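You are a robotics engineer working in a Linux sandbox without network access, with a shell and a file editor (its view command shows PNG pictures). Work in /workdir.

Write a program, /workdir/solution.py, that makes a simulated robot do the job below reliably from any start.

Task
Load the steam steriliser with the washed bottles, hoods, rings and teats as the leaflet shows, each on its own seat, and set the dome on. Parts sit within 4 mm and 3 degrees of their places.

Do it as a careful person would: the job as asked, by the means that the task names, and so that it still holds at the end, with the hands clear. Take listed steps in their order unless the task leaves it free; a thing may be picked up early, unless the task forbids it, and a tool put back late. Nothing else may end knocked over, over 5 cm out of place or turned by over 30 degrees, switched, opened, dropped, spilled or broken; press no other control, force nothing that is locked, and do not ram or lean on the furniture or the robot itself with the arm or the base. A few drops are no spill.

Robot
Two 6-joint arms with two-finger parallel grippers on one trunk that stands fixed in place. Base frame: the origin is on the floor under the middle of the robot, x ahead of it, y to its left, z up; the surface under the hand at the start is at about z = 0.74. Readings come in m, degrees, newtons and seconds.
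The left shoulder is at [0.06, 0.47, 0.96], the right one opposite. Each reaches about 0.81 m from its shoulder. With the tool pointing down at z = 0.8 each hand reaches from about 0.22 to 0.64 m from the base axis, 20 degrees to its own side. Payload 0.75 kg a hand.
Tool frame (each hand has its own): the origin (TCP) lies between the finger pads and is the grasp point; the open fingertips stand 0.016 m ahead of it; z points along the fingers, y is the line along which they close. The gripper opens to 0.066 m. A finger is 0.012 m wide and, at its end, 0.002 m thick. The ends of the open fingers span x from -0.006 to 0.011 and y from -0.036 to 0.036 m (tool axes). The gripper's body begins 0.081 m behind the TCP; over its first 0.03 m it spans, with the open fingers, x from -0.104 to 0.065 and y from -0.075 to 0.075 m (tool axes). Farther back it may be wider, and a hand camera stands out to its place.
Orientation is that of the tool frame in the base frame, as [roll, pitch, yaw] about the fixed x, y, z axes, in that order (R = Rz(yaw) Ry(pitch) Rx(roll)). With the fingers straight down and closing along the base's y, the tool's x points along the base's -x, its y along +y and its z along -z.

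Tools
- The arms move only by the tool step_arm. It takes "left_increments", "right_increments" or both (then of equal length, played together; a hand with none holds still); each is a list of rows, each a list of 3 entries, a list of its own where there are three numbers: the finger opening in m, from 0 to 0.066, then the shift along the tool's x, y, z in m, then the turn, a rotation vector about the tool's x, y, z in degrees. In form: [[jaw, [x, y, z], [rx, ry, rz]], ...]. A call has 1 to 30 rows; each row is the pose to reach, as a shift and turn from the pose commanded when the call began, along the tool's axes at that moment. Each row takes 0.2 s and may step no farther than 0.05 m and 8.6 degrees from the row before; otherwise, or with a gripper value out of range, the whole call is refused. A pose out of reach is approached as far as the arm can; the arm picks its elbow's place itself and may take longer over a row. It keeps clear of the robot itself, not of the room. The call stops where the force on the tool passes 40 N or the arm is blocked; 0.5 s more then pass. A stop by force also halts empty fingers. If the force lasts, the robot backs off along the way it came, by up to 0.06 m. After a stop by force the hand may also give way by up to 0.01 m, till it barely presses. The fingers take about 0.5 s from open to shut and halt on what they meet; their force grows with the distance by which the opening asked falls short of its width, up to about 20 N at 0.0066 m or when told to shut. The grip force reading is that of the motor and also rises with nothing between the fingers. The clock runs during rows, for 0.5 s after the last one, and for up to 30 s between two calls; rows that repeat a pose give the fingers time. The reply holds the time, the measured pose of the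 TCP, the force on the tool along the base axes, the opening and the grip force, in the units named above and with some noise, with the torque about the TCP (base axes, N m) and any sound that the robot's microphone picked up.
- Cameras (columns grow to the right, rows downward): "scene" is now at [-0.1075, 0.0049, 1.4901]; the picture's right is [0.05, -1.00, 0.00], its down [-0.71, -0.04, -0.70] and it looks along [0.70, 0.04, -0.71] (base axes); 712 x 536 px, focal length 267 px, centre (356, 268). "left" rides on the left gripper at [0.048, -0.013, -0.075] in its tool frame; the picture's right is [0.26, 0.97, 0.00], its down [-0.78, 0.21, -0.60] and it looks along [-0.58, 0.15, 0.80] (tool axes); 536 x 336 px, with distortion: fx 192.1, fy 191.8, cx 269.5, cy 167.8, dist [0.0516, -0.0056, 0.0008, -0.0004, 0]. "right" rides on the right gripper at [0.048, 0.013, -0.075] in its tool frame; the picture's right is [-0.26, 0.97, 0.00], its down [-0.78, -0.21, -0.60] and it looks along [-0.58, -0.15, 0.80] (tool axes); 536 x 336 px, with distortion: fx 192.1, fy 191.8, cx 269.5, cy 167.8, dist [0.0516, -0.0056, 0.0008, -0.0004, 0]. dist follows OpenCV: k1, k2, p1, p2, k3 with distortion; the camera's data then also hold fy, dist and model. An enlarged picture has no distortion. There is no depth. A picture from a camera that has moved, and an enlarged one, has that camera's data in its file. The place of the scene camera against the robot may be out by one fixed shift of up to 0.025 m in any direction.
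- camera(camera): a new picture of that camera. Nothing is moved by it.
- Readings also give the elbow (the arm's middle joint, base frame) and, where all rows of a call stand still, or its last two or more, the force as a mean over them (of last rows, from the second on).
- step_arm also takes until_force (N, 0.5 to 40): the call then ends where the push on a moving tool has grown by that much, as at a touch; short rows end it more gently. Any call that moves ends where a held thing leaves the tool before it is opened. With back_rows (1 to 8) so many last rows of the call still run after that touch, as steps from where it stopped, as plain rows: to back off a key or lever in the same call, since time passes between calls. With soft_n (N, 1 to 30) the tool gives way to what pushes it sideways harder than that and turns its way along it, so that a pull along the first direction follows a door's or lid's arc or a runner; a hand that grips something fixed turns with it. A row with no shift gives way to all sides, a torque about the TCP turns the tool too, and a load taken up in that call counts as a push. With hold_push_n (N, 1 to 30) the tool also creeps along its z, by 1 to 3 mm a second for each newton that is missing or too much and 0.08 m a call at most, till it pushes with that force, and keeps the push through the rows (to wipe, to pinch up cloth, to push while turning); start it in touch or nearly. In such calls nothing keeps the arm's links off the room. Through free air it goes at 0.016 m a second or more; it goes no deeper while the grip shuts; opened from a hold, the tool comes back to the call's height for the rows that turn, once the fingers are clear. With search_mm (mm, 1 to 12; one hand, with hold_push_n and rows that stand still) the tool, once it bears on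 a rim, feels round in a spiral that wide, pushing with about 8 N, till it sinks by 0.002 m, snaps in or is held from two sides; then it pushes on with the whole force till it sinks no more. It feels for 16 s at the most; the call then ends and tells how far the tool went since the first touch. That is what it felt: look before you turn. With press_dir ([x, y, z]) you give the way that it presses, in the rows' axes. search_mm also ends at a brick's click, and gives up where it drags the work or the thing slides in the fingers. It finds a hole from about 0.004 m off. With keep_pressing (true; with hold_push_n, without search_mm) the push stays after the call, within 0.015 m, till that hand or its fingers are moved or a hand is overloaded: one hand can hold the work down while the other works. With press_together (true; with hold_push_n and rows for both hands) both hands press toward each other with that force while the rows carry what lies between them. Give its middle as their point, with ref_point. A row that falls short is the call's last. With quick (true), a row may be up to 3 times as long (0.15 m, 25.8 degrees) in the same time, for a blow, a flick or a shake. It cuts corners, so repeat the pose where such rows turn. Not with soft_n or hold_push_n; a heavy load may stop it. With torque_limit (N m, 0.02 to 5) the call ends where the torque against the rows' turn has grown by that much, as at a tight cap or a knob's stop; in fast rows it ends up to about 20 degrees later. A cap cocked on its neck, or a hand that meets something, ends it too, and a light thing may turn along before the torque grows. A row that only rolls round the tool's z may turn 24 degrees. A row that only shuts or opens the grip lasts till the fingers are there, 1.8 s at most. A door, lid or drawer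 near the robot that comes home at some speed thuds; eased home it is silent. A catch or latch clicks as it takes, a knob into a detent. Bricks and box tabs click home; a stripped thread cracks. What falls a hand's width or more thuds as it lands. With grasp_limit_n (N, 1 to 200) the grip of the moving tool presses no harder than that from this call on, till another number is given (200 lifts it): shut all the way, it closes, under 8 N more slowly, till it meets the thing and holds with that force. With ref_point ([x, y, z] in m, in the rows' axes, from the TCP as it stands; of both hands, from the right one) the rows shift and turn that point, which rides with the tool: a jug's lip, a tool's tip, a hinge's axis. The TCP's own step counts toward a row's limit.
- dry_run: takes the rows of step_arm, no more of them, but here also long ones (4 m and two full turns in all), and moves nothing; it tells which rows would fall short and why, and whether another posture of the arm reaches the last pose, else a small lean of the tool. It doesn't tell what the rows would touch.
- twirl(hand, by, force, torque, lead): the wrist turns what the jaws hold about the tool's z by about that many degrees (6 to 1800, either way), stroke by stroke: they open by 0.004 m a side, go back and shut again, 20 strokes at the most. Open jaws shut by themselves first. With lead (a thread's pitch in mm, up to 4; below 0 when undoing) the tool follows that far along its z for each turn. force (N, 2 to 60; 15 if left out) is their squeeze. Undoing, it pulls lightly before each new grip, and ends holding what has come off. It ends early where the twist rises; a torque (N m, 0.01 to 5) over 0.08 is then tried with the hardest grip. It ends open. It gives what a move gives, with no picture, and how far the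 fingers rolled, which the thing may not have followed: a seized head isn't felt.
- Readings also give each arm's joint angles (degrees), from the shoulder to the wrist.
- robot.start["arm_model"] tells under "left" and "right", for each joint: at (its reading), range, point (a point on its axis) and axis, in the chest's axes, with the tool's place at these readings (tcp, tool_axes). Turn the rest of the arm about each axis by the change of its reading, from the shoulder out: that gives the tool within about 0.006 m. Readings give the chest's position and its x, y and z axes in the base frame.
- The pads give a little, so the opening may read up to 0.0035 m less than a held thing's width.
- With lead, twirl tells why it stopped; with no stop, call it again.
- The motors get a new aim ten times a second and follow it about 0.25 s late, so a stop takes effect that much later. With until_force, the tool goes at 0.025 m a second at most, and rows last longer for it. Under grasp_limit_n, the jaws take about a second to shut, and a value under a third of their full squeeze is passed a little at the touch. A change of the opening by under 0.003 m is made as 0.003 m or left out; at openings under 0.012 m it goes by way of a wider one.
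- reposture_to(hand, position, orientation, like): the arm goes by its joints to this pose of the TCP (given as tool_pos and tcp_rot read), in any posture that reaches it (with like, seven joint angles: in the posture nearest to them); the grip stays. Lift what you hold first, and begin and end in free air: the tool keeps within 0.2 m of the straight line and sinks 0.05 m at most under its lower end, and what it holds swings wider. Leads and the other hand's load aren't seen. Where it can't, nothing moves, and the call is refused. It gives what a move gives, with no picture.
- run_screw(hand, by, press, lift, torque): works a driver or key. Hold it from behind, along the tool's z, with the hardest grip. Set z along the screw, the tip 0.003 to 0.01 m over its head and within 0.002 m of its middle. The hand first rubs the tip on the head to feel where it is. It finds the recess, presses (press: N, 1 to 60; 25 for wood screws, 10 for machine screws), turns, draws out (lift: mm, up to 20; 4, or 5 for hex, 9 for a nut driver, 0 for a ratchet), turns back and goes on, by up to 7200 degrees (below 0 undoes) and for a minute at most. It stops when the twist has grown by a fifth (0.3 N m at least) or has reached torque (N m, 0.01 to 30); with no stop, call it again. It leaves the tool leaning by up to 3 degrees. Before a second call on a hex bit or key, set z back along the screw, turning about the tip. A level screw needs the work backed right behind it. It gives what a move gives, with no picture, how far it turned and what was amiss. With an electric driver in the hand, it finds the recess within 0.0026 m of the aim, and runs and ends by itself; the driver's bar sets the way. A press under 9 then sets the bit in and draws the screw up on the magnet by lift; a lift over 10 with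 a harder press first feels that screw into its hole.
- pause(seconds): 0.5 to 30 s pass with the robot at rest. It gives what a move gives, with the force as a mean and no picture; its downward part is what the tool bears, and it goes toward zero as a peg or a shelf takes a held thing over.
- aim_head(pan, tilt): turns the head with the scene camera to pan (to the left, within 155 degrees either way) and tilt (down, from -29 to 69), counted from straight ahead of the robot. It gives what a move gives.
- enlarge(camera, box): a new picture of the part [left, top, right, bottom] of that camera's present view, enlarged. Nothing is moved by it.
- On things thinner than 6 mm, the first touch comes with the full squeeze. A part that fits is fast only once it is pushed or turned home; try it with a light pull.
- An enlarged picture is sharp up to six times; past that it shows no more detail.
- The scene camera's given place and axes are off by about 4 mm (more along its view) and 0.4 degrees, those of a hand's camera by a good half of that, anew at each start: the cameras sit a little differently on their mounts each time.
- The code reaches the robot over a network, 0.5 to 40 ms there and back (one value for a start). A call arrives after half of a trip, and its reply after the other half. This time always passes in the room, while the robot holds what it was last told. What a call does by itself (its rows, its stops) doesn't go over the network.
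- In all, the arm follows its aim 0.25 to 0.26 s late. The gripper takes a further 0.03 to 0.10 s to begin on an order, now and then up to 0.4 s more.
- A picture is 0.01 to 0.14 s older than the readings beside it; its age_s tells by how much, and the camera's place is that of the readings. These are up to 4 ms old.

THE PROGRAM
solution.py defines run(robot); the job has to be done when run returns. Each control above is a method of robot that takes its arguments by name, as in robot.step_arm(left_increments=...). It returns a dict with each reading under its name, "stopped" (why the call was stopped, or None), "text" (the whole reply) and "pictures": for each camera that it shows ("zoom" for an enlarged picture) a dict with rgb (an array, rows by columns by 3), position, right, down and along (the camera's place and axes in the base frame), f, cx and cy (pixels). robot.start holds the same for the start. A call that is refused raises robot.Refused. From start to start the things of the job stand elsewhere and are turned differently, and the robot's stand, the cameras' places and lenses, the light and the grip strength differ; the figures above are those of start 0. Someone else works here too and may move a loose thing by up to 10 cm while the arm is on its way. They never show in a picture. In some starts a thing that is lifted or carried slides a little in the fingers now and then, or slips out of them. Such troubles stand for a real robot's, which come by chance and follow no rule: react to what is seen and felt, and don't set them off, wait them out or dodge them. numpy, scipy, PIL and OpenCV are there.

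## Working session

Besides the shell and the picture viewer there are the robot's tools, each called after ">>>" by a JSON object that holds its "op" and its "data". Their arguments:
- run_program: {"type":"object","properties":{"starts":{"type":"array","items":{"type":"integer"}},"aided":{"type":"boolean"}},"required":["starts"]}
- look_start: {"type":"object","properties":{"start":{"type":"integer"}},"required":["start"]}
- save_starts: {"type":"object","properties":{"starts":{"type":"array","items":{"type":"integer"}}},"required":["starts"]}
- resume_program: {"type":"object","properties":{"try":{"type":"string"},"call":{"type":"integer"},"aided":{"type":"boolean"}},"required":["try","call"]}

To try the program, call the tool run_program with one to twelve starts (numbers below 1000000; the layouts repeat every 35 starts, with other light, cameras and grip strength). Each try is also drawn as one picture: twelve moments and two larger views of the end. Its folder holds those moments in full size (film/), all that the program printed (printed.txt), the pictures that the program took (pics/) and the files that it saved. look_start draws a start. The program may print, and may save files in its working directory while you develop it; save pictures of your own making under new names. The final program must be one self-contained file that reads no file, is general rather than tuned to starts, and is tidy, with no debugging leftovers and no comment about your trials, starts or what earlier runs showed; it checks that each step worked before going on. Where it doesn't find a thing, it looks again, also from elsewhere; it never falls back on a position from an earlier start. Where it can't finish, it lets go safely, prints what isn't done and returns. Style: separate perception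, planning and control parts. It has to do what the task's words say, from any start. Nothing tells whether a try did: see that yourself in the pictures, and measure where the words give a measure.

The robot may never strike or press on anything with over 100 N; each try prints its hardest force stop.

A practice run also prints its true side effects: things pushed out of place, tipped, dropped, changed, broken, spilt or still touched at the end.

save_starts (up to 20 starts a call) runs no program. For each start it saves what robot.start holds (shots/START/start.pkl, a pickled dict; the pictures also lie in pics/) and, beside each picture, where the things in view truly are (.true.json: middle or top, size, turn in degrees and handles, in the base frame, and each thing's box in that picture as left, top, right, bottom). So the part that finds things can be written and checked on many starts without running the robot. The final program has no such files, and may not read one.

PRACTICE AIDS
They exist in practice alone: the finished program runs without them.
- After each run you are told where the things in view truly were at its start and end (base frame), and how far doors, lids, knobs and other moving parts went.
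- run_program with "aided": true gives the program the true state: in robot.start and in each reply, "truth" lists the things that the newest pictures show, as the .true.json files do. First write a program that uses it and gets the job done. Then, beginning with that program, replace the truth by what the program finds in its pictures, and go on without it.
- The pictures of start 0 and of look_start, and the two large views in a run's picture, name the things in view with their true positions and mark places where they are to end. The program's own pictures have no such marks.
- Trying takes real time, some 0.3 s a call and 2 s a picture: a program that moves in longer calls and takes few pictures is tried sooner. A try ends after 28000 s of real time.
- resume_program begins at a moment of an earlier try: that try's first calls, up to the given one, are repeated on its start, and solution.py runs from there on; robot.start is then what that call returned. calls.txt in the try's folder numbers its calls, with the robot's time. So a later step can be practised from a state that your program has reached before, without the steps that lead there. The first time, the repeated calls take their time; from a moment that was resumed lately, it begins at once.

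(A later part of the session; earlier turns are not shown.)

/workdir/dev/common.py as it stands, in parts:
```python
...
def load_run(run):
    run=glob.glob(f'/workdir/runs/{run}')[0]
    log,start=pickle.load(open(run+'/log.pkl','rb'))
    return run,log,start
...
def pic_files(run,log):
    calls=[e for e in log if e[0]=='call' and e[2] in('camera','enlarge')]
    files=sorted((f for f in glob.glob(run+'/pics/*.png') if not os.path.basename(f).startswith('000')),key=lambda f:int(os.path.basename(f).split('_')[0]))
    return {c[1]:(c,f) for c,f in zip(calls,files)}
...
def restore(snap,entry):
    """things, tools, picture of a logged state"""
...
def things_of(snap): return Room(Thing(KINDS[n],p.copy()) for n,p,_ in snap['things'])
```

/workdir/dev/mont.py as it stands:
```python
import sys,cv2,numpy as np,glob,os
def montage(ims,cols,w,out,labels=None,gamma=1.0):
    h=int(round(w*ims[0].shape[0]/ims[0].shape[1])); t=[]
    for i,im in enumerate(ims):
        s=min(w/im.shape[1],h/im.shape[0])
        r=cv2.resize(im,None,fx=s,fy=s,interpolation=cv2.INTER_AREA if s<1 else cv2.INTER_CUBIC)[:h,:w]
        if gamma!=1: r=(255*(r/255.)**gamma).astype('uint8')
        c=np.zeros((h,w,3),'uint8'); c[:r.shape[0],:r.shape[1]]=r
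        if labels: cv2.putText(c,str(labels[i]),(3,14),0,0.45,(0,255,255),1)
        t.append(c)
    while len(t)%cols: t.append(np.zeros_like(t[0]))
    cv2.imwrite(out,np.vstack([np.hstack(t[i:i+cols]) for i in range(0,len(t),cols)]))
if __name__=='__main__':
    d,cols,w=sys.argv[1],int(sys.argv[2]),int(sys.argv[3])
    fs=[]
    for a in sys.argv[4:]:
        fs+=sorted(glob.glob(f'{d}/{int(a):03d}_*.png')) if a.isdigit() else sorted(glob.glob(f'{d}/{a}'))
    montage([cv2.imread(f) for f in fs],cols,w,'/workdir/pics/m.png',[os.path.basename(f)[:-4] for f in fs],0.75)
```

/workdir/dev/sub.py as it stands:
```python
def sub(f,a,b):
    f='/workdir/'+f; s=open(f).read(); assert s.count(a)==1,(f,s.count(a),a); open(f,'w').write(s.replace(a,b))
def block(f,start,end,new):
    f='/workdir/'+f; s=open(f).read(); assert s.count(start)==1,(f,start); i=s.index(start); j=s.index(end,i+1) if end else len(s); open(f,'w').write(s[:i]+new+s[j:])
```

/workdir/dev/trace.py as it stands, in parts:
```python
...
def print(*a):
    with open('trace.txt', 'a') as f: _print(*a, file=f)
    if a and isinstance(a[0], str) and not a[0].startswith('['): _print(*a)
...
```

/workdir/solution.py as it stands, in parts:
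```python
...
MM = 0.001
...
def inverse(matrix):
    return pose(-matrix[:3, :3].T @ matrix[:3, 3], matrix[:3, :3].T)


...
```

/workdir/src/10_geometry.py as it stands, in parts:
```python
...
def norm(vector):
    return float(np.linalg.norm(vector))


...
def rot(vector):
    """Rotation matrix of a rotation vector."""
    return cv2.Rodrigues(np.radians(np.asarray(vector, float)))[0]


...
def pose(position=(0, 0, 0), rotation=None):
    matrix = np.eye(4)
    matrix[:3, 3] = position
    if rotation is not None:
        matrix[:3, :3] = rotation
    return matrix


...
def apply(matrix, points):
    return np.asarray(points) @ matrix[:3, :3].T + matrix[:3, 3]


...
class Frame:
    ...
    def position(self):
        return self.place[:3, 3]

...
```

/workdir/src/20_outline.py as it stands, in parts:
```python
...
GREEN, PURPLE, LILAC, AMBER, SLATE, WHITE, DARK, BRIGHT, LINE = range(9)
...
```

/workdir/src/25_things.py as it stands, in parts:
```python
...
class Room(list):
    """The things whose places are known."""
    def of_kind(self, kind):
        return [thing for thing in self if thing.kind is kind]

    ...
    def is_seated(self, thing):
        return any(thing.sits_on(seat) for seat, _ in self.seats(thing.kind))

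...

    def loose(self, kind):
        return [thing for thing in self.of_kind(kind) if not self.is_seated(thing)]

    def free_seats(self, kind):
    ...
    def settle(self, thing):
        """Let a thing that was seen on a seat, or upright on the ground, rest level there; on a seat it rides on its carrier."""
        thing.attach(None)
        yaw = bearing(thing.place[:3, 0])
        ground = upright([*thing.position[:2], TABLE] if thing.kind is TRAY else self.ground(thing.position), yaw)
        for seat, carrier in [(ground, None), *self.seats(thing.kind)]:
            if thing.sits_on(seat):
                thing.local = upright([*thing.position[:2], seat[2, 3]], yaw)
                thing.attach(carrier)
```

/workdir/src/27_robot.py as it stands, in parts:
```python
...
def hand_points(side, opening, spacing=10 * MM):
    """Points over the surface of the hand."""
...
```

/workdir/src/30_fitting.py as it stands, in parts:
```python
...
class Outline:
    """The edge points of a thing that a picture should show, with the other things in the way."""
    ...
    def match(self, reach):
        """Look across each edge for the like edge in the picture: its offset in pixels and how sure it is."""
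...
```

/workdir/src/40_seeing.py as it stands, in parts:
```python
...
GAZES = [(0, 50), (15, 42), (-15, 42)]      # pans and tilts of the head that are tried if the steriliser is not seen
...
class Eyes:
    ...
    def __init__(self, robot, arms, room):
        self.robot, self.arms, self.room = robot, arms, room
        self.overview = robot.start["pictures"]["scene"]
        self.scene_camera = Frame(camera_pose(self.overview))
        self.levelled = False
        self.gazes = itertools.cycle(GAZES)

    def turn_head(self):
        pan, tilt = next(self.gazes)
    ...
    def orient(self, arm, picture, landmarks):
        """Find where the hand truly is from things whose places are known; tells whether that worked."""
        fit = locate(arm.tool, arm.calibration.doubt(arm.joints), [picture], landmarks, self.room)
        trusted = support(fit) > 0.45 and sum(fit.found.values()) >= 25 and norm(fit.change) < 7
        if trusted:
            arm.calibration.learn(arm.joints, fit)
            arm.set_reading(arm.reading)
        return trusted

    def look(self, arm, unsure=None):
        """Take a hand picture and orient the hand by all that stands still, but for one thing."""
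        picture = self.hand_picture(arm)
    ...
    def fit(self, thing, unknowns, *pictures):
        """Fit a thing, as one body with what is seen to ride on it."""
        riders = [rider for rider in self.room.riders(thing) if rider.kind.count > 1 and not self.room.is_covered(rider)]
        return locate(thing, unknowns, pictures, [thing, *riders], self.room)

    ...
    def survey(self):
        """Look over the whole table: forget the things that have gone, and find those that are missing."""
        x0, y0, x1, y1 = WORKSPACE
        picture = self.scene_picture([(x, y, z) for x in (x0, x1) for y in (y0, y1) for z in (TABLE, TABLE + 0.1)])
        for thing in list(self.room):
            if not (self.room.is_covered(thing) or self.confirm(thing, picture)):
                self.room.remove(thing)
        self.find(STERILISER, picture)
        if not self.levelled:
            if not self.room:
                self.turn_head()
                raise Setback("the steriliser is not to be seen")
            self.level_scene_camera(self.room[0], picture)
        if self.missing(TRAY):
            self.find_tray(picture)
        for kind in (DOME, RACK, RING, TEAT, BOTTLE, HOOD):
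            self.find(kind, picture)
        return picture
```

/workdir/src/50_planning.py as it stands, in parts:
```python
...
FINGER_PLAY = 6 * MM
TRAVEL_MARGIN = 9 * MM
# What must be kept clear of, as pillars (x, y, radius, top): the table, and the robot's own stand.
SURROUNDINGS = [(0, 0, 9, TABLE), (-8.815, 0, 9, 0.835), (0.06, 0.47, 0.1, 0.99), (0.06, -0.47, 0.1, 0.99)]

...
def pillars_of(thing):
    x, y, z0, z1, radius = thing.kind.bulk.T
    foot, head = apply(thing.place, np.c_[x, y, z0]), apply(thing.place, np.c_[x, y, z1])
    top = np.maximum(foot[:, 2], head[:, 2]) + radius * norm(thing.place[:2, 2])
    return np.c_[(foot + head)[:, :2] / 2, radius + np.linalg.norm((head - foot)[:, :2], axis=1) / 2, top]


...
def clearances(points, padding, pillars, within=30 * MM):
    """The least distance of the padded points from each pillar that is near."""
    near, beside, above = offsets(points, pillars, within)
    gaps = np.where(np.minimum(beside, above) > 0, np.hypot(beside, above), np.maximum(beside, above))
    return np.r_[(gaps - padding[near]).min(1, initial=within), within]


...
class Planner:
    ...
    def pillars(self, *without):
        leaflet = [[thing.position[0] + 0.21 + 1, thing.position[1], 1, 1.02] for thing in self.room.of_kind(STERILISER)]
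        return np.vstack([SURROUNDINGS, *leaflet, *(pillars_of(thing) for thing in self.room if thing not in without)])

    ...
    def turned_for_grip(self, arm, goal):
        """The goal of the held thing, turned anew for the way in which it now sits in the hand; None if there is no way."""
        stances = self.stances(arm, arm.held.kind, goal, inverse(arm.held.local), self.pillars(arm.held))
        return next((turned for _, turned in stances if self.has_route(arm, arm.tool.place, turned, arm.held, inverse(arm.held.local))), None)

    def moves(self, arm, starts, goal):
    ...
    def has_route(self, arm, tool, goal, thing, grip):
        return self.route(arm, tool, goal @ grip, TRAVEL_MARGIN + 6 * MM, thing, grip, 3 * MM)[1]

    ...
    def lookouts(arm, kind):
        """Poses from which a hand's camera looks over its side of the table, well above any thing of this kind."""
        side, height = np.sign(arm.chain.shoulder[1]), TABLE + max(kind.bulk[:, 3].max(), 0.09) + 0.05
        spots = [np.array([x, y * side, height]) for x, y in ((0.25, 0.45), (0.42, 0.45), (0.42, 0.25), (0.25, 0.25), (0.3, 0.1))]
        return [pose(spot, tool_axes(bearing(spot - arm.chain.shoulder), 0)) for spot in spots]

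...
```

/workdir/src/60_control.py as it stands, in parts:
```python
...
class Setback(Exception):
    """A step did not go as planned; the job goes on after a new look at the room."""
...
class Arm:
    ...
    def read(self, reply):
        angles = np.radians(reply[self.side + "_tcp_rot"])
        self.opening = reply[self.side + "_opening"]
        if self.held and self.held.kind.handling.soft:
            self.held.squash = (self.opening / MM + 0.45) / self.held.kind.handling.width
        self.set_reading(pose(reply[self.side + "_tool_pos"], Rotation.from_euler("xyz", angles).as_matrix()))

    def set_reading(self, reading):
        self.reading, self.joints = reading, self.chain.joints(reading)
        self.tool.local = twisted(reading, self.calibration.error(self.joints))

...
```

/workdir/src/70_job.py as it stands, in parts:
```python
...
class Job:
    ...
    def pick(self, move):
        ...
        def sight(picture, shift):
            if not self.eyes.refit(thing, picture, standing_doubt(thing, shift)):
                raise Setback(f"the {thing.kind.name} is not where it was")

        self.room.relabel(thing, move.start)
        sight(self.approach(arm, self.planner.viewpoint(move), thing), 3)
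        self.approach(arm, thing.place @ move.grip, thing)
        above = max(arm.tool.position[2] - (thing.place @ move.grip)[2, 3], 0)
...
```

```bash
cd /workdir && cat src/20_outline.py src/10_geometry.py
```

```text
# =====================================================================================
# Shapes: the edges that a thing shows to a camera, and what it hides
# =====================================================================================

# An edge is told by a contrast: weights of log red, green and blue, and the step that counts as sure.
GREEN, PURPLE, LILAC, AMBER, SLATE, WHITE, DARK, BRIGHT, LINE = range(9)
CONTRASTS = np.array([
    [-1.0, 1.0, 0.0, 0.12],
    [0.0, -1.0, 1.0, 0.16],
    [0.0, -1.0, 1.0, 0.08],
    [1.0, 0.0, -1.0, 0.35],
    [-1.0, 0.0, 1.0, 0.30],
    [1.0, -1.0, 0.0, 0.16],
    [-0.33, -0.34, -0.33, 0.35],
    [0.33, 0.34, 0.33, 0.25],
    [0.33, 0.34, 0.33, 0.10],
])
Edges = namedtuple("Edges", "points tangents outward kinds facing")


def revolve(radial, axial, angles):
    return np.stack(np.broadcast_arrays(radial * np.cos(angles), radial * np.sin(angles), axial), -1)


def spread(length, spacing):
    count = max(1, int(length / spacing + 0.5))
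    return (np.arange(count) + 0.5) / count


class Circle:
    """A circular edge round a vertical axis; `outward` is (radial, axial) and points off the colour."""

    def __init__(self, radius, height, kind, outward=(1, 0), centre=(0, 0), spacing=3, face=(0, 1)):
        angles = 2 * np.pi * spread(2 * np.pi * radius, spacing)
        self.points = (revolve(radius, height, angles) + [*centre, 0]) * MM
        self.tangents = revolve(1.0, 0.0, angles + np.pi / 2)
        self.outward = revolve(*outward, angles)
        self.face = revolve(*face, angles)
        self.kinds = np.full(len(angles), kind)

    def edges(self, eye):
        facing = np.sum(self.face * (eye - self.points), 1) > 0
        return Edges(self.points, self.tangents, self.outward, self.kinds, facing)


class Lathe:
    """Outline of a turned shape. The profile (radius, height in mm) runs outward, up and inward."""

    def __init__(self, profile, kind, centre=(0, 0), spacing=3):
        self.profile = np.array(profile, float) * MM
        self.centre = np.array([*centre, 0.0]) * MM
        self.kind = kind
        steps = np.diff(self.profile, axis=0)
        lengths = np.linalg.norm(steps, axis=1)
        normals = np.c_[steps[:, 1], -steps[:, 0]] / lengths[:, None]
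        corners = []
        for i in range(1, len(steps)):
            if steps[i - 1, 0] * steps[i, 1] > steps[i - 1, 1] * steps[i, 0]:
                angles = 2 * np.pi * spread(2 * np.pi * self.profile[i, 0], spacing * MM)
                corners.append([revolve(*self.profile[i], angles), revolve(1.0, 0.0, angles + np.pi / 2),
                                revolve(*normals[i - 1], angles), revolve(*normals[i], angles)])
        self.corners = [np.concatenate(column) for column in zip(*corners)]
        self.walls = np.array([[*(self.profile[i] + share * steps[i]), *normals[i], side]
                               for i in np.flatnonzero(normals[:, 0] > 0.05)
                               for share in spread(lengths[i], spacing * MM) for side in (-1, 1)])

    def edges(self, eye):
        eye = eye - self.centre
        points, tangents, before, after = self.corners
        grazed = (np.sum(before * (eye - points), 1) > 0) != (np.sum(after * (eye - points), 1) > 0)
        radius, height, radial, axial, side = self.walls.T
        cosine = (radial * radius - axial * (eye[2] - height)) / (radial * max(math.hypot(*eye[:2]), 1e-6))
        angles = math.atan2(eye[1], eye[0]) + side * np.arccos(np.clip(cosine, -1, 1))
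        points = np.r_[points, revolve(radius, height, angles)] + self.centre
        return Edges(points, np.r_[tangents, revolve(-axial, radial, angles)],
                     np.r_[before + after, revolve(radial, axial, angles)],
                     np.full(len(points), self.kind), np.r_[grazed, np.abs(cosine) < 0.95])


class Block:
    """Outline of a square shape. The profile is (half width, height) in mm, from the bottom up."""

    def __init__(self, profile, kind, spacing=2):
        self.kind = kind
        profile = np.array([(0, profile[0][1]), *profile, (0, profile[-1][1])], float)
        steps = np.diff(profile, axis=0)
        normals = np.c_[steps[:, 1], -steps[:, 0]] / np.linalg.norm(steps, axis=1, keepdims=True)
        rows = []
        for side in np.arange(4) * np.pi / 2:
            def corner(level, turn):
                return revolve(profile[level, 0] * math.sqrt(2), profile[level, 1], side + turn * np.pi / 4)

            for i in range(1, len(profile) - 1):
                face = revolve(*normals[i], side)
                rows.append([corner(i, -1), corner(i, 1), revolve(*normals[i - 1], side), face])
                if i < len(profile) - 2:
                    rows.append([corner(i, 1), corner(i + 1, 1), face, revolve(*normals[i], side + np.pi / 2)])
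        self.samples = np.array([[(start + share * (end - start)) * MM, (end - start) / norm(end - start), one, other]
                                 for start, end, one, other in rows for share in spread(norm(end - start), spacing)])

    def edges(self, eye):
        points, tangents, one, other = np.moveaxis(self.samples, 1, 0)
        grazed = (np.sum(one * (eye - points), 1) > 0) != (np.sum(other * (eye - points), 1) > 0)
        return Edges(points, tangents, one + other, np.full(len(points), self.kind), grazed)


class Wire:
    """Straight edges, each given as (start, end, outward) in mm."""

    def __init__(self, segments, kind, spacing=1.5):
        self.kind = kind
        self.samples = np.array([[(start + share * (end - start)) * MM, (end - start) / norm(end - start), outward]
                                 for start, end, outward in np.array(segments, float)
                                 for share in spread(norm(end - start), spacing)])

    def edges(self, eye):
        points, tangents, outward = np.moveaxis(self.samples, 1, 0)
        return Edges(points, tangents, outward, np.full(len(points), self.kind), np.ones(len(points), bool))


def solid(profile, centre=(0, 0), hollow=False):
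    """Rows (x, y, z0, z1, r0, r1, hollow) of the cone frusta under a profile."""
    return [[*centre, z0, z1, r0, r1, hollow] for (r0, z0), (r1, z1) in zip(profile, profile[1:]) if z1 > z0]


def hidden_by(frusta, points, eye):
    """Which of the points cannot be seen from the eye for the frusta."""
    x, y, z0, z1, r0, r1, hollow = frusta.T[:, None, :]
    ray = eye - points
    rise = np.where(np.abs(ray[:, 2:]) < 1e-9, 1e-9, ray[:, 2:])
    skin = 1.5 * MM / np.linalg.norm(ray, axis=1, keepdims=True)
    enter, leave = np.sort([(z0 - points[:, 2:]) / rise, (z1 - points[:, 2:]) / rise], axis=0)
    enter, leave = np.maximum(enter, skin), np.minimum(leave, 1.0)
    slope = (r1 - r0) / (z1 - z0)
    radius = r0 + slope * (points[:, 2:] - z0) - 0.4 * MM * (1 - hollow)
    dx, dy = points[:, :1] - x, points[:, 1:2] - y
    a = ray[:, :1] ** 2 + ray[:, 1:2] ** 2 - (slope * rise) ** 2
    b = dx * ray[:, :1] + dy * ray[:, 1:2] - radius * slope * rise
    nearest = np.clip(-b / np.where(a > 1e-12, a, 1e-12), enter, leave)
    depth = np.array([(a * t + 2 * b) * t + dx**2 + dy**2 - radius**2 for t in (enter, nearest, leave)])
    return ((enter < leave) & (depth.min(0) < 0) & ((hollow == 0) | (depth.max(0) > 0))).any(1)


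class Shape:
    """What a thing looks like. Opaque frusta hide all edges, clear ones those of other things."""

    def __init__(self, features, opaque=(), clear=()):
        self.features = features
        self.opaque, self.body = (np.array(rows, float).reshape(-1, 7) * ([MM] * 6 + [1])
                                  for rows in (opaque, [*opaque, *clear]))
        points = np.r_[self.edges(np.array([1.0, 0.0, 1.0])).points, self.body[:, [4, 1, 2]], self.body[:, [5, 1, 3]]]
        self.middle = (points[:, 2].min() + points[:, 2].max()) / 2 * UP
        self.radius = np.linalg.norm(points - self.middle, axis=1).max()

    def edges(self, eye):
        return Edges(*(np.concatenate(column) for column in zip(*(each.edges(eye) for each in self.features))))


# =====================================================================================
# Geometry
# =====================================================================================

MM = 0.001
UP = np.array([0.0, 0.0, 1.0])


def norm(vector):
    return float(np.linalg.norm(vector))


def wrap(angle, period=360.0):
    return (angle + period / 2) % period - period / 2


def polar(radius, angle, height=0.0):
    return np.array([radius * math.cos(math.radians(angle)), radius * math.sin(math.radians(angle)), height])


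def bearing(vector):
    return math.degrees(math.atan2(vector[1], vector[0]))


def rot(vector):
    """Rotation matrix of a rotation vector."""
    return cv2.Rodrigues(np.radians(np.asarray(vector, float)))[0]


def rot_vector(matrix):
    return np.degrees(Rotation.from_matrix(matrix).as_rotvec())


def pose(position=(0, 0, 0), rotation=None):
    matrix = np.eye(4)
    matrix[:3, 3] = position
    if rotation is not None:
        matrix[:3, :3] = rotation
    return matrix


def upright(position, yaw=0.0):
    return pose(position, rot([0, 0, yaw]))


def inverse(matrix):
    return pose(-matrix[:3, :3].T @ matrix[:3, 3], matrix[:3, :3].T)


def apply(matrix, points):
    return np.asarray(points) @ matrix[:3, :3].T + matrix[:3, 3]


def raised(matrix, height):
    return pose(matrix[:3, 3] + height * UP, matrix[:3, :3])


def twisted(matrix, change):
    """The pose after a shift and a turn about its own origin, both in the outer frame's axes."""
    return pose(matrix[:3, 3] + change[:3], rot(change[3:]) @ matrix[:3, :3])


def difference(a, b):
    """The twist that leads from pose b to pose a."""
    return np.r_[a[:3, 3] - b[:3, 3], rot_vector(a[:3, :3] @ b[:3, :3].T)]


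def between(start, end, share):
    return twisted(start, difference(end, start) * share)


def miss(place, goal):
    """How far a pose is from a goal: sideways and in height (mm), in tilt and in yaw."""
    step = difference(goal, place)
    return np.array([norm(step[:2]) / MM, abs(step[2]) / MM, norm(step[3:5]), abs(step[5])])


def doubt(shift=0.0, height=0.0, tilt=0.0, yaw=0.0):
    """Columns of the twists by which a pose may be off, at one standard deviation (mm, degrees)."""
    spreads = np.array([shift * MM, shift * MM, height * MM, tilt, tilt, yaw])
    return np.diag(spreads)[:, spreads > 0]


def about(point, twists):
    """The same twists, turning about a point that lies so far from the origin."""
    return np.r_[twists[:3] + np.cross(point, np.radians(twists[3:]), axis=0), twists[3:]]


def tilt_of(matrix):
    return math.degrees(math.acos(np.clip(matrix[2, 2], -1, 1)))


def levelled(matrix):
    """The pose turned by the least angle that makes its z axis point up."""
    axis = np.cross(matrix[:3, 2], UP)
    return twisted(matrix, np.r_[0, 0, 0, axis / max(norm(axis), 1e-9) * tilt_of(matrix)])


class Frame:
    """A pose that may ride on another frame."""

    squash = 1.0        # how far a grip has narrowed it along its y axis

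    def __init__(self, local, parent=None):
        self.local, self.parent = local, parent

    @property
    def place(self):
        return self.local if self.parent is None else self.parent.place @ self.local

    @property
    def position(self):
        return self.place[:3, 3]

    def attach(self, parent):
        self.local = self.place if parent is None else inverse(parent.place) @ self.place
        self.parent = parent
```

```bash
cd /workdir && cat > dev/n1.py <<'E'
exec(open('/workdir/dev/common.py').read())
for name in sys.argv[1:]:
    run,log,start=load_run(name); P=pic_files(run,log); rows=[]
    for e in log:
        if e[0]=='state' and e[2]=='orient' and e[1] in P and P[e[1]][0][2]=='camera':
            if any(p for _,_,p in e[3]['things']): continue
            things,tools,pic=restore(e[3],P[e[1]]); room=Room(things); side=P[e[1]][0][3]['camera']
            for t in things:
                if t.kind.handling and not room.is_seated(t):
                    d=norm(t.position[:2]-tools[side].position[:2])
                    if d>.3: continue
                    o=Outline(pic,t,things); k=o.kinds!=LILAC
                    if k.sum()>=20:
                        off,sure=o.match(3); rows.append((((sure>.4)&(abs(off)<2.5))[k].mean(),int(k.sum()),e[1],t.kind.name,d))
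    rows.sort()
    print(name,len(rows),' | '.join('%.2f n%d @%d %s %.2f'%r for r in rows[:12]))
E
python3 dev/n1.py 021_start12 020_start10 020_start13 017_start2
```

```text
021_start12 205 0.00 n20 @306 teat 0.10 | 0.00 n25 @303 teat 0.10 | 0.00 n52 @325 teat 0.10 | 0.00 n61 @284 teat 0.07 | 0.00 n74 @281 teat 0.07 | 0.00 n96 @301 teat 0.10 | 0.09 n99 @279 teat 0.05 | 0.45 n88 @439 teat 0.05 | 0.53 n76 @443 teat 0.05 | 0.54 n80 @61 rack 0.28 | 0.56 n39 @279 teat 0.05 | 0.61 n38 @40 hood 0.00
020_start10 206 0.43 n44 @19 hood 0.01 | 0.48 n27 @19 ring 0.25 | 0.50 n46 @14 hood 0.05 | 0.51 n45 @312 teat 0.05 | 0.55 n44 @12 hood 0.05 | 0.55 n31 @455 teat 0.07 | 0.55 n20 @12 hood 0.29 | 0.58 n314 @267 rack 0.00 | 0.61 n100 @68 rack 0.28 | 0.62 n64 @14 bottle 0.30 | 0.64 n42 @43 hood 0.00 | 0.65 n95 @522 teat 0.00
020_start13 191 0.04 n207 @530 dome 0.05 | 0.43 n46 @12 hood 0.05 | 0.51 n407 @230 rack 0.01 | 0.52 n62 @314 teat 0.05 | 0.54 n83 @191 bottle 0.00 | 0.59 n27 @17 teat 0.21 | 0.68 n77 @12 bottle 0.29 | 0.68 n103 @454 teat 0.01 | 0.69 n32 @12 hood 0.20 | 0.70 n23 @37 hood 0.11 | 0.70 n79 @188 bottle 0.00 | 0.72 n60 @17 ring 0.07
017_start2 226 0.00 n31 @12 teat 0.24 | 0.00 n44 @21 hood 0.01 | 0.02 n98 @12 teat 0.18 | 0.02 n42 @12 teat 0.14 | 0.10 n89 @12 ring 0.14 | 0.11 n76 @12 bottle 0.28 | 0.12 n102 @12 bottle 0.10 | 0.12 n48 @12 hood 0.12 | 0.16 n44 @12 hood 0.05 | 0.20 n83 @12 bottle 0.21 | 0.21 n29 @12 hood 0.19 | 0.27 n81 @12 bottle 0.15
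```

```bash
cd /workdir && cp -r src old/src_ctx6 && python3 - <<'E'
exec(open('/workdir/dev/sub.py').read())
f='src/40_seeing.py'
sub(f,"""        self.gazes = itertools.cycle(GAZES)
""","""        self.gazes = itertools.cycle(GAZES)
        self.astray, self.rechecked = set(), set()      # loose things that a hand's camera did not see at their places
""")
sub(f,"""            arm.set_reading(arm.reading)
        return trusted
""","""            arm.set_reading(arm.reading)
            self.astray |= {thing for thing in landmarks if self.room.is_loose(thing) and thing not in self.rechecked
                            and fit.expected[thing] >= 30 and fit.found[thing] < 0.15 * fit.expected[thing]}
        return trusted
""")
sub(f,"""        for thing in list(self.room):
            if not (self.room.is_covered""","""        self.astray, self.rechecked = set(), self.rechecked | self.astray
        for thing in list(self.room):
            if not (self.room.is_covered""")
f='src/25_things.py'
sub(f,"""    def loose(self, kind):
        return [thing for thing in self.of_kind(kind) if not self.is_seated(thing)]
""","""    def is_loose(self, thing):
        return thing.kind.handling is not None and not self.is_seated(thing)

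    def loose(self, kind):
        return list(filter(self.is_loose, self.of_kind(kind)))
""")
f='src/70_job.py'
sub(f,"""                raise Setback(f"the {thing.kind.name} is not where it was")

        self.room.relabel""","""                raise Setback(f"the {thing.kind.name} is not where it was")
            if self.eyes.astray:
                raise Setback("another thing is not where it was, and may be in the way")

        self.room.relabel""")
E
cat src/27_robot.py; awk 'length>128{print FILENAME":"FNR": "length}' src/*.py
```

```text
# =====================================================================================
# The robot: its hand, its joints, and the errors of both
# =====================================================================================

SIDES = ("left", "right")
WIDE_OPEN = 0.066
PAD = np.array([3.5, 0.0, 12.0]) * MM       # where the fingers touch what they hold, in the tool's frame
DOWN = np.diag([-1.0, 1.0, -1.0])
# The hand as stacks of rectangles (z, x0, x1, y0, y1) in mm; a finger's y counts outward from the opening.
FINGER = [(16, -1.6, 8.6, 0, 2.2), (-30, -17.6, 19, 4.4, 21), (-50, -25, 31, 6, 29), (-81, -20, 24, 6, 29)]
HAND_BODY = [
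    [(-81, -18, 20, -75, 75), (-104, -20, 22, -75, 75)],
    [(-81, -18, 20, -42, 42), (-104, -34, 36, -42, 42)],
    [(-104, -32, 32, -32, 32), (-230, -32, 32, -32, 32)],
    [(-96, -108, -30, -23, 23), (-145, -113, -30, -23, 23)],
]
HAND_CAMERA = [(-68, 46, 60, 5, 23), (-80, 42, 66, 4, 25), (-100, 30, 58, 4, 25)]      # mirrored on the left hand


def tool_axes(yaw, tilt):
    """Fingers down, closing level, and pointing by `tilt` toward the bearing `yaw`."""
    return rot([0, 0, yaw]) @ rot([0, -tilt, 0]) @ DOWN


def tool_yaw(place):
    return bearing(place[:3, 1]) - 90


def prisms(stack):
    corners = [[(x, y, z) for x in (x0, x1) for y in (y0, y1)] for z, x0, x1, y0, y1 in stack]
    return [np.array([lower, upper], float) * MM for lower, upper in zip(corners, corners[1:])]


def finger_prisms(opening):
    return [(prism + [0, opening / 2, 0]) * [1, side, 1] for prism in prisms(FINGER) for side in (-1, 1)]


def hand_prisms(side, opening):
    camera = [prism * [1, -1 if side == "left" else 1, 1] for prism in prisms(HAND_CAMERA)]
    return finger_prisms(opening) + camera + [prism for stack in HAND_BODY for prism in prisms(stack)]


@functools.lru_cache(maxsize=None)
def hand_points(side, opening, spacing=10 * MM):
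    """Points over the surface of the hand."""
    points = []
    for prism in hand_prisms(side, opening):
        corners = prism.reshape(2, 2, 2, 3)
        counts = [2 + int(np.abs(np.diff(corners, axis=axis)).max() / spacing) for axis in range(3)]
        shares = np.stack(np.meshgrid(*(np.linspace(0, 1, count) for count in counts)), -1).reshape(-1, 3)
        shares = shares[np.any(shares % 1 == 0, 1)]
        weights = np.stack([1 - shares, shares], -1)
        points.append(np.einsum("ni,nj,nk,ijkc->nc", weights[:, 0], weights[:, 1], weights[:, 2], corners))
    return np.concatenate(points)


def fingertip_shape(opening):
    """The edges of the fingers' ends as the hand's own camera sees them."""
    edges = [((-17.6, 4.35, -30), (-1.6, 0, 15), (-1, 0, 0)), ((-0.6, 0, 16), (7.6, 0, 15.9), (0, 0, 1)),
             ((8.6, 2.2, 15), (13.8, 12.6, -10), (1, 0.5, 0.3))]
    out = np.array([[0, 1, 0], [0, 1, 0], [0, 0, 0]]) * opening / 2 / MM
    return Shape([Wire([(np.array(edge) + out) * [1, side, 1] for edge in edges for side in (-1, 1)], DARK)])


class Chain:
    """The joints of one arm: turret, shoulder, elbow, forearm roll, wrist pitch and wrist roll."""

    OFFSETS = np.array([[0, 0, 0], [0, 0, 0], [0.0595, 0, 0.3], [0, 0, 0.2], [0, 0, 0.1], [0, 0, 0.1047]])
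    HAND, UPPER, FORE = 0.1997, math.hypot(0.0595, 0.3), 0.3
    MASSES = [(1, (0.02, 0, 0.2), 0.8), (2, (0, 0, 0.1), 0.33), (3, (0, 0, 0.06), 0.41), (4, (0, 0, 0.04), 0.12),
              (5, (-0.015, 0, -0.015), 0.55)]
    USUAL_TORQUES = np.array([1.0, 6.0, 3.0, 0.5, 0.5, 0.1])

    def __init__(self, side, start):
        model, used = start["arm_model"][side], [0, 1, 3, 4, 5, 6]
        self.shoulder = np.array(model["point"][1]) + start["chest position"]
        self.limits = np.array(model["range"], float)[used]
        self.sign = math.copysign(1, model["axis"][0][2])
        self.axes = np.array([[0, 0, self.sign], [0, 1, 0], [0, 1, 0], [0, 0, self.sign], [0, 1, 0], [0, 0, self.sign]])

    def links(self, joints):
        """The poses of the six links and of the tool."""
        links = [pose(self.shoulder)]
        for offset, axis, angle in zip(self.OFFSETS, self.axes, joints):
            links.append(links[-1] @ pose(offset, rot(axis * angle)))
        return np.array(links[1:] + [links[-1] @ pose([0, 0, self.HAND - self.OFFSETS[-1, 2]])])

    def stretch(self, place):
        """Distance from the shoulder to the wrist."""
        return norm(place[:3, 3] - self.HAND * place[:3, 2] - self.shoulder)

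    def joints(self, place):
        """Joint angles for a pose of the tool, elbow up; a pose out of reach gives a straight arm."""
        wrist = place[:3, 3] - self.HAND * place[:3, 2] - self.shoulder
        bend = math.acos(np.clip((wrist @ wrist - self.UPPER**2 - self.FORE**2) / (2 * self.UPPER * self.FORE), -1, 1))
        lean = (math.atan2(math.hypot(*wrist[:2]), wrist[2])
                - math.atan2(self.FORE * math.sin(bend), self.UPPER + self.FORE * math.cos(bend)))
        crank = math.atan2(self.OFFSETS[2, 0], self.OFFSETS[2, 2])
        rest = (rot([0, 0, bearing(wrist)]) @ rot([0, math.degrees(lean + bend), 0])).T @ place[:3, :3]
        return np.degrees([self.sign * math.atan2(wrist[1], wrist[0]), lean - crank, bend + crank,
                           self.sign * math.atan2(rest[1, 2], rest[0, 2]), math.acos(np.clip(rest[2, 2], -1, 1)),
                           self.sign * math.atan2(rest[2, 1], -rest[2, 0])])

    @staticmethod
    def cramped(joints, slack=0.0):
        """Whether the wrist is so straight, or so far bent back, that the forearm would have to whirl."""
        return joints[4] < 13 + slack or abs(joints[3]) > 128 - slack

    def joint_axes(self, links):
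        return np.einsum("jab,jb->ja", links[:6, :3, :3], self.axes)

    def loads(self, links):
        """Gravity's torque on each joint, as a share of what is usual for that joint."""
        moments = np.zeros((6, 3))
        for link, centre, mass in self.MASSES:
            moments[:link + 1] += 9.81 * mass * (apply(links[link], centre) - links[:link + 1, :3, 3])
        axes = self.joint_axes(links)
        return (moments[:, 0] * axes[:, 1] - moments[:, 1] * axes[:, 0]) / self.USUAL_TORQUES


class Calibration:
    """Kalman filter for how far the hand truly lies from where the motors read it.

    Its unknowns have unit variance: a small shift and turn of every link, an offset, a sag and a wobble of
    every joint, and a rest that holds only near the posture in which it was seen.
    """

    BASE, LINK, REST = doubt(15, 15, 0.4, 0.5), doubt(1.5, 1.5, 0.3, 0.3), doubt(1.0, 1.0, 0.2, 0.2)
    OFFSET, SAG, WOBBLE = 2.0, np.array([0, 1.0, 1.0, 1.0, 1.0, 0.3]), 0.7
    REST_FADES_OVER = 40.0

    def __init__(self, chain):
        self.chain = chain
        self.seen_at = np.zeros(6)
        size = self.slopes(self.seen_at).shape[1]
        self.mean, self.covariance = np.zeros(size), np.eye(size)

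    def slopes(self, joints):
        """The twist of the tool that each unknown causes."""
        links = self.chain.links(joints)
        frames = np.r_[[pose(self.chain.shoulder)], links]
        levers = np.radians(links[-1, :3, 3] - frames[:, :3, 3])
        spatial = np.zeros((len(frames), 6, 6))
        spatial[:, :3, :3] = spatial[:, 3:, 3:] = frames[:, :3, :3]
        spatial[:, :3, 3:] = np.cross(frames[:, :3, :3], levers[:, :, None], axis=1)
        turns = np.einsum("jab,jb->aj", spatial[1:7, :, 3:], self.chain.axes)
        gains = (self.OFFSET, self.SAG * self.chain.loads(links),
                 self.WOBBLE * np.sin(np.radians(joints)), self.WOBBLE * np.cos(np.radians(joints)))
        return np.hstack([spatial[0] @ self.BASE, *(spatial[1:] @ self.LINK), *(turns * gain for gain in gains), self.REST])

    def belief(self, joints):
        """Mean and covariance of the unknowns in this posture."""
        keep = np.ones(len(self.mean))
        keep[-6:] = 0.98 * math.exp(-norm(joints - self.seen_at) / self.REST_FADES_OVER)
        return self.mean * keep, self.covariance * np.outer(keep, keep) + np.diag(1 - keep**2)

    def error(self, joints):
        return self.slopes(joints) @ self.belief(joints)[0]

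    def doubt(self, joints):
        slopes = self.slopes(joints)
        return np.linalg.cholesky(slopes @ self.belief(joints)[1] @ slopes.T)

    def learn(self, joints, fit):
        """Take in a fit of the tool's pose that was made with doubt(joints) as its unknowns."""
        mean, covariance = self.belief(joints)
        gain = covariance @ np.linalg.solve(self.doubt(joints), self.slopes(joints)).T
        self.mean = mean + gain @ fit.change
        self.covariance = covariance - gain @ (np.eye(6) - fit.covariance) @ gain.T
        self.seen_at = joints


class Friction:
    """Kalman filters for how far each joint comes to rest from its command, by load and way of travel."""

    FIRST_GUESS = [[0, 0, -0.15, 0], [0, 0.6, -0.2, -0.4], [0, 0, -0.2, -0.2],
                   [0, 0.3, -0.25, 0], [0, -0.6, -0.25, 0], [0, 0, -0.3, 0]]
    SPREADS = np.array([0.5, 0.5, 0.15, 0.2])
    SCATTER = np.array([0.06, 0.15, 0.2, 0.2, 0.2, 0.2])

    def __init__(self):
        self.mean = np.array(self.FIRST_GUESS, float)
        self.covariance = np.tile(np.diag(self.SPREADS**2), (6, 1, 1))

    @staticmethod
    def features(loads, ways):
        return np.stack([np.ones(6), loads, ways, ways * np.abs(loads)], 1)

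    def lag(self, loads, ways):
        return np.sum(self.mean * self.features(loads, ways), 1)

    def learn(self, loads, ways, lag, travel):
        for j, features in enumerate(self.features(loads, ways)):
            drift = self.SCATTER[j] * (0.5 + min(travel / 20, 1.0))
            self.covariance[j] += np.diag([drift, 0.1 * drift, 0.2 * drift, 0]) ** 2
            if ways[j]:
                gain = self.covariance[j] @ features / (features @ self.covariance[j] @ features + self.SCATTER[j] ** 2)
                self.mean[j] += gain * (lag[j] - self.mean[j] @ features)
                self.covariance[j] -= np.outer(gain, features @ self.covariance[j])


src/25_things.py:191: 129
src/50_planning.py:98: 142
src/50_planning.py:150: 130
```

```bash
cd /workdir && python3 - <<'E'
exec(open('/workdir/dev/sub.py').read())
sub('src/50_planning.py','''        stances = self.stances(arm, arm.held.kind, goal, inverse(arm.held.local), self.pillars(arm.held))
        return next((turned for _, turned in stances if self.has_route(arm, arm.tool.place, turned, arm.held, inverse(arm.held.local))), None)
''','''        thing, grip = arm.held, inverse(arm.held.local)
        stances = self.stances(arm, thing.kind, goal, grip, self.pillars(thing))
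        return next((turned for _, turned in stances if self.has_route(arm, arm.tool.place, turned, thing, grip)), None)
''')
sub('src/50_planning.py','''        spots = [np.array([x, y * side, height]) for x, y in ((0.25, 0.45), (0.42, 0.45), (0.42, 0.25), (0.25, 0.25), (0.3, 0.1))]
''','''        spots = [np.array([x, y * side, height]) for x, y in LOOKOUTS]
''')
sub('src/50_planning.py','''TRAVEL_MARGIN = 9 * MM
''','''TRAVEL_MARGIN = 9 * MM
LOOKOUTS = [(0.25, 0.45), (0.42, 0.45), (0.42, 0.25), (0.25, 0.25), (0.3, 0.1)]      # for the left hand; mirrored for the right
''')
sub('src/25_things.py','''"""Let a thing that was seen on a seat, or upright on the ground, rest level there; on a seat it rides on its carrier."""''','''"""Let a thing that was seen on a seat, or upright on the ground, rest level there; a seated one rides along."""''')
E
python3 dev/build.py dev/hooks.py dev/trace.py && python3 -c "import ast;ast.parse(open('solution.py').read())" && timeout 500 python3 dev/p2.py 020_start12 | tail -5
```

```text
1788 lines
   teat left cost 3.12 tilt 20 yaws -100 -120 clear [10.5  7.2] stretch 0.280 0.585 t 2.6 [0.2781 0.243 ] [0.4196 0.0085]
   teat left cost 1.65 tilt 0 yaws -30 -40 clear [12.   8.6] stretch 0.270 0.563 t 2.0 [0.2776 0.317 ] [0.3277 0.0088]
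   teat left cost 1.55 tilt 0 yaws -20 -50 clear [12.   8.6] stretch 0.235 0.547 t 1.2 [0.2769 0.3909] [0.4199 0.1004]
   teat left cost 1.89 tilt 0 yaws -20 -130 clear [12.   8.6] stretch 0.220 0.488 t 0.7 [0.2766 0.4649] [0.328  0.1007]
   dome right cost 0.67 tilt 50 yaws 40 50 clear [30.  23.8] stretch 0.326 0.482 t 0.3 [ 0.4897 -0.3239] [0.3738 0.0546]
```

>>> {"op": "run_program", "data": {"starts": [18]}}

```text
start 18: the program ran to its end; ended at 727 s after 571 calls; force stops 0; side effects: none; picture: runs/022_start18/film.png
truly, at the start (base frame, m): steam steriliser middle [0.376, 0.1, 0.832], turned -90.0 degrees; purple washed hood middle [0.421, 0.512, 0.767], turned -90.0 degrees; purple washed ring middle [0.347, 0.513, 0.754], turned -90.0 degrees; purple washed bottle middle [0.502, 0.438, 0.79], turned 90.0 degrees; amber teat middle [0.279, 0.513, 0.765], turned -90.0 degrees; purple washed hood middle [0.42, 0.438, 0.767], turned -90.0 degrees; purple washed ring middle [0.346, 0.439, 0.754], turned -90.0 degrees; amber teat middle [0.278, 0.439, 0.765], turned -90.0 degrees; purple washed bottle middle [0.503, 0.512, 0.79], turned 90.0 degrees; purple washed bottle middle [0.502, 0.364, 0.79], turned 90.0 degrees; purple washed hood middle [0.42, 0.364, 0.767], turned -90.0 degrees; purple washed ring middle [0.346, 0.365, 0.754], turned -90.0 degrees; upper rack middle [0.296, -0.147, 0.762], turned -90.0 degrees; amber teat middle [0.278, 0.365, 0.765], turned -90.0 degrees; purple washed bottle middle [0.501, 0.29, 0.79], turned 90.0 degrees; purple washed hood middle [0.419, 0.29, 0.767], turned -90.0 degrees
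truly, at the end (base frame, m): steam steriliser middle [0.376, 0.1, 0.832], turned -90.0 degrees; purple washed hood middle [0.377, 0.028, 0.823], turned 20.0 degrees; purple washed ring middle [0.313, 0.101, 0.912], turned -170.0 degrees; amber teat middle [0.421, 0.146, 0.925], turned -140.0 degrees; purple washed ring middle [0.377, 0.038, 0.912], turned -80.0 degrees; amber teat middle [0.421, 0.055, 0.925], turned -50.0 degrees; purple washed bottle middle [0.326, 0.05, 0.846], turned 121.0 degrees; purple washed bottle middle [0.326, 0.151, 0.846], turned 70.0 degrees; purple washed hood middle [0.305, 0.1, 0.823], turned -40.0 degrees; purple washed ring middle [0.439, 0.1, 0.912], turned -91.0 degrees; upper rack middle [0.376, 0.101, 0.921], turned -90.0 degrees; amber teat middle [0.329, 0.055, 0.925], turned -100.0 degrees; purple washed hood middle [0.375, 0.171, 0.823], turned 169.0 degrees; steriliser dome middle [0.376, 0.1, 0.893], turned -77.0 degrees; purple washed ring middle [0.375, 0.163, 0.912], turned -30.0 degrees; amber teat middle [0.329, 0.147, 0.925], turned 169.0 degrees
Setback: another thing is not where it was, and may be in the way.
The steriliser is loaded and its dome is on.
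END [571 726s] real 760
```

```bash
cd /workdir && grep -E "PICK|SETBACK|SLID|REPLANNED|LOWER|NOTE|END|GONE" runs/022_start18/trace.txt | cut -c1-420
```

```text
[8 9s] PICK hood left tilt 10 yaws -40 70 (0.422 0.508 0.744) -> (0.379 0.025 0.800)
[40 60s] PICK hood left tilt 10 yaws -40 -160 (0.422 0.434 0.744) -> (0.450 0.096 0.800)
[69 99s] PICK hood left tilt 37 yaws -50 0 (0.422 0.360 0.744) -> (0.307 0.096 0.800)
[76 112s] SETBACK another thing is not where it was, and may be in the way
[83 117s] SURVEY 20 ste 0.90/0.90 0.0|tra 0.84/0.73 0.5|dom 0.95/0.95 0.2|rac 0.74/0.74 0.0|rin 0.93/0.94 0.1|rin 0.92/0.92 0.1|rin 0.95/0.95 0.1|rin 0.95/0.95 0.0|tea 0.71/0.73 0.0|tea 0.73/0.80 0.1|tea 0.81/0.79 0.1|tea 0.74/0.79 0.0|bot 0.79/0.79 0.1|bot 0.80/0.79 0.2|bot 0.74/0.75 0.1|bot 0.75/0.75 0.0|hoo* 0.81/0.81 0.3|hoo* 0.78/0.78 0.1|hoo 0.83/0.83 0.8|hoo 0.00/0.00 0.2|GONE
[83 117s] PICK hood left tilt 37 yaws -50 0 (0.422 0.360 0.744) -> (0.307 0.096 0.800)
[111 155s] PICK hood left tilt 37 yaws 10 -90 (0.447 0.303 0.744) -> (0.379 0.167 0.800)
[140 190s] PICK bottle left tilt 10 yaws -60 -50 (0.504 0.286 0.744) -> (0.430 0.046 0.800)
[171 229s] PICK bottle left tilt 20 yaws -40 -10 (0.505 0.508 0.744) -> (0.329 0.045 0.800)
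[196 266s] PICK bottle left tilt 20 yaws -50 -90 (0.504 0.434 0.744) -> (0.429 0.147 0.800)
[222 300s] PICK bottle left tilt 20 yaws -20 -40 (0.504 0.360 0.744) -> (0.329 0.146 0.800)
[260 342s] PICK rack left tilt 37 yaws -90 -90 (0.299 -0.151 0.740) -> (0.379 0.096 0.898)
[294 385s] PICK ring left tilt 0 yaws -50 -40 (0.348 0.435 0.744) -> (0.378 0.034 0.902)
[317 418s] PICK ring left tilt 0 yaws -50 -50 (0.348 0.361 0.744) -> (0.441 0.097 0.902)
[338 447s] PICK ring left tilt 0 yaws -50 -130 (0.348 0.509 0.744) -> (0.315 0.096 0.902)
[365 482s] PICK ring left tilt 20 yaws -90 -30 (0.347 0.287 0.744) -> (0.378 0.160 0.902)
[395 515s] PICK teat left tilt 0 yaws 0 40 (0.280 0.435 0.744) -> (0.425 0.051 0.904)
[419 548s] PICK teat left tilt 0 yaws -30 -40 (0.280 0.361 0.744) -> (0.333 0.051 0.904)
[442 580s] PICK teat left tilt 0 yaws -0 -50 (0.280 0.509 0.744) -> (0.424 0.143 0.904)
[466 613s] PICK teat left tilt 0 yaws -30 -130 (0.280 0.287 0.744) -> (0.332 0.142 0.904)
[500 659s] PICK dome right tilt 50 yaws 50 60 (0.490 -0.269 0.740) -> (0.379 0.096 0.800)
END [571 726s] real 760
```

```bash
cd /workdir && cat > dev/n2.py <<'E'
exec(open('/workdir/dev/common.py').read())
def go(name,a,b,spot):
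    run,log,start=load_run(name)
    st=[e for e in log if e[0]=='state' and e[1]<=a][-1][3]; things=things_of(st)
    t=min(things,key=lambda t:norm(t.position[:2]-spot)); pil=pillars_of(t)
    after=[e for e in log if e[0]=='state' and e[1]>=b][0][3]
    def rd(r): return pose(r['left_tool_pos'],Rotation.from_euler('xyz',np.radians(r['left_tcp_rot'])).as_matrix())
    calls=[e for e in log if e[0]=='call' and e[2]=='step_arm' and 'left_increments' in e[3]]
    cmd=rd(start); corr=inverse(after['arms']['left'][2])@after['arms']['left'][0]
    for e in calls:
        rows=[cmd@pose(r[1],rot(r[2])) for r in e[3]['left_increments']]; cmd=rows[-1]
        if a<=e[1]<=b:
            lag=inverse(cmd)@rd(e[4])
            print(e[1],t.kind.name,'clear',[int(1000*clearances(apply(p@lag@corr,hand_points('left',.062)),np.zeros(9999)[:len(hand_points('left',.062))],pil,.2).min()) for p in rows],'F',e[4]['left_wrist_force'])
go('022_start18',66,74,[.421,.286]); go('021_start12',277,279,[.277,.391])
E
python3 dev/n2.py; python3 -c "
import cv2,numpy as np,glob,os
ns=sorted(int(os.path.basename(f)[1:4]) for f in glob.glob('runs/022_start18/v0[4-7]*.jpg'));print(ns)"
```

```text
67 hood clear [124, 124, 124] F [7.0, -5.8, -2.1]
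69 hood clear [126, 130, 134, 136, 136] F [1.2, -1.5, -4.3]
70 hood clear [149, 154, 143, 130, 119, 106, 92, 76, 66, 58, 50, 45, 35, 30, 27, 26, 31, 43, 58, 65, 72, 77, 79, 79] F [4.7, -0.6, -3.2]
72 hood clear [75, 67, 59, 48, 42, 39, 39] F [-0.1, 0.0, 2.5]
74 hood clear [37, 37] F [0.7, -0.8, 2.1]
278 teat clear [200, 200, 200, 200, 200, 200, 200, 191, 171, 152, 134, 117, 100, 85, 66, 50, 36, 27, 24, 24] F [-2.4, 3.2, 1.3]
[42, 48, 51, 54, 60, 63, 66, 68, 71, 76]
```

```bash
cd /workdir && python3 -c "
import cv2,numpy as np
N=(42,48,51,54,71,76)
ims=[cv2.resize(cv2.imread('runs/022_start18/v%03d.jpg'%n),None,fx=.6,fy=.6) for n in N]
for im,n in zip(ims,N): cv2.putText(im,str(n),(5,20),0,.7,(255,255,255),2)
cv2.imwrite('pics/m1.png',np.vstack([np.hstack(ims[i:i+3]) for i in (0,3)]))"; sed -n '/^\[69 99s\] PICK/,/^\[83 117s\] SURVEY/p' runs/022_start18/trace.txt | cut -c1-170
```

```text
[69 99s] PICK hood left tilt 37 yaws -50 0 (0.422 0.360 0.744) -> (0.307 0.096 0.800)
[70 106s]   travel l True sigma 1.8 left (1.2 0.2 -1.3 0.3 -0.0 -0.2)
[71 106s]   orient l True sup 0.75 n 375 chi 0.8 (-0.1 0.1 -0.0 0.2 -0.0 0.2) sd (0.1 0.1 0.1 0.1 0.1 0.1)
[71 106s]   refit hood   True sup 0.80 n 35 chi 0.1 (0.1 0.1 0.0 0.0 0.0 0.0) sd (0.4 0.5 0.7)
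[72 108s]   travel l True sigma 3.1 left (1.2 -0.6 -45.3 -0.6 -0.3 0.1)
[73 108s]   orient l True sup 0.70 n 251 chi 0.5 (-0.1 0.4 -0.2 0.1 0.1 -0.1) sd (0.3 0.3 0.1 0.1 0.1 0.2)
[74 109s]   bring 1 calls, z 82.9 left (0.4 0.3 0.2 -0.1 -0.1 -0.2) F [0.7, -0.8, 2.1] jaw 60.6
[75 112s]   bring 1 calls, z 37.7 left (-0.4 -0.9 -0.9 -0.2 -0.0 -0.2) F [-2.6, 0.9, 3.1] jaw 60.6
[76 112s]   orient l True sup 0.85 n 197 chi 0.9 (-0.4 0.5 -0.1 0.2 0.0 0.1) sd (0.1 0.3 0.1 0.1 0.1 0.1)
[76 112s]   refit hood   True sup 0.89 n 39 chi 0.5 (-0.0 0.4 0.3 0.0 0.0 0.0) sd (0.3 0.3 0.4)
[76 112s] SETBACK another thing is not where it was, and may be in the way
Setback: another thing is not where it was, and may be in the way.
[77 117s]   travel l True sigma 2.5 left (0.8 3.5 6.9 2.1 -1.3 1.0)
[83 117s] SURVEY 20 ste 0.90/0.90 0.0|tra 0.84/0.73 0.5|dom 0.95/0.95 0.2|rac 0.74/0.74 0.0|rin 0.93/0.94 0.1|rin 0.92/0.92 0.1|rin 0.95/0.95 0.1|rin 0.95/0.95 0.0|tea 0.
```

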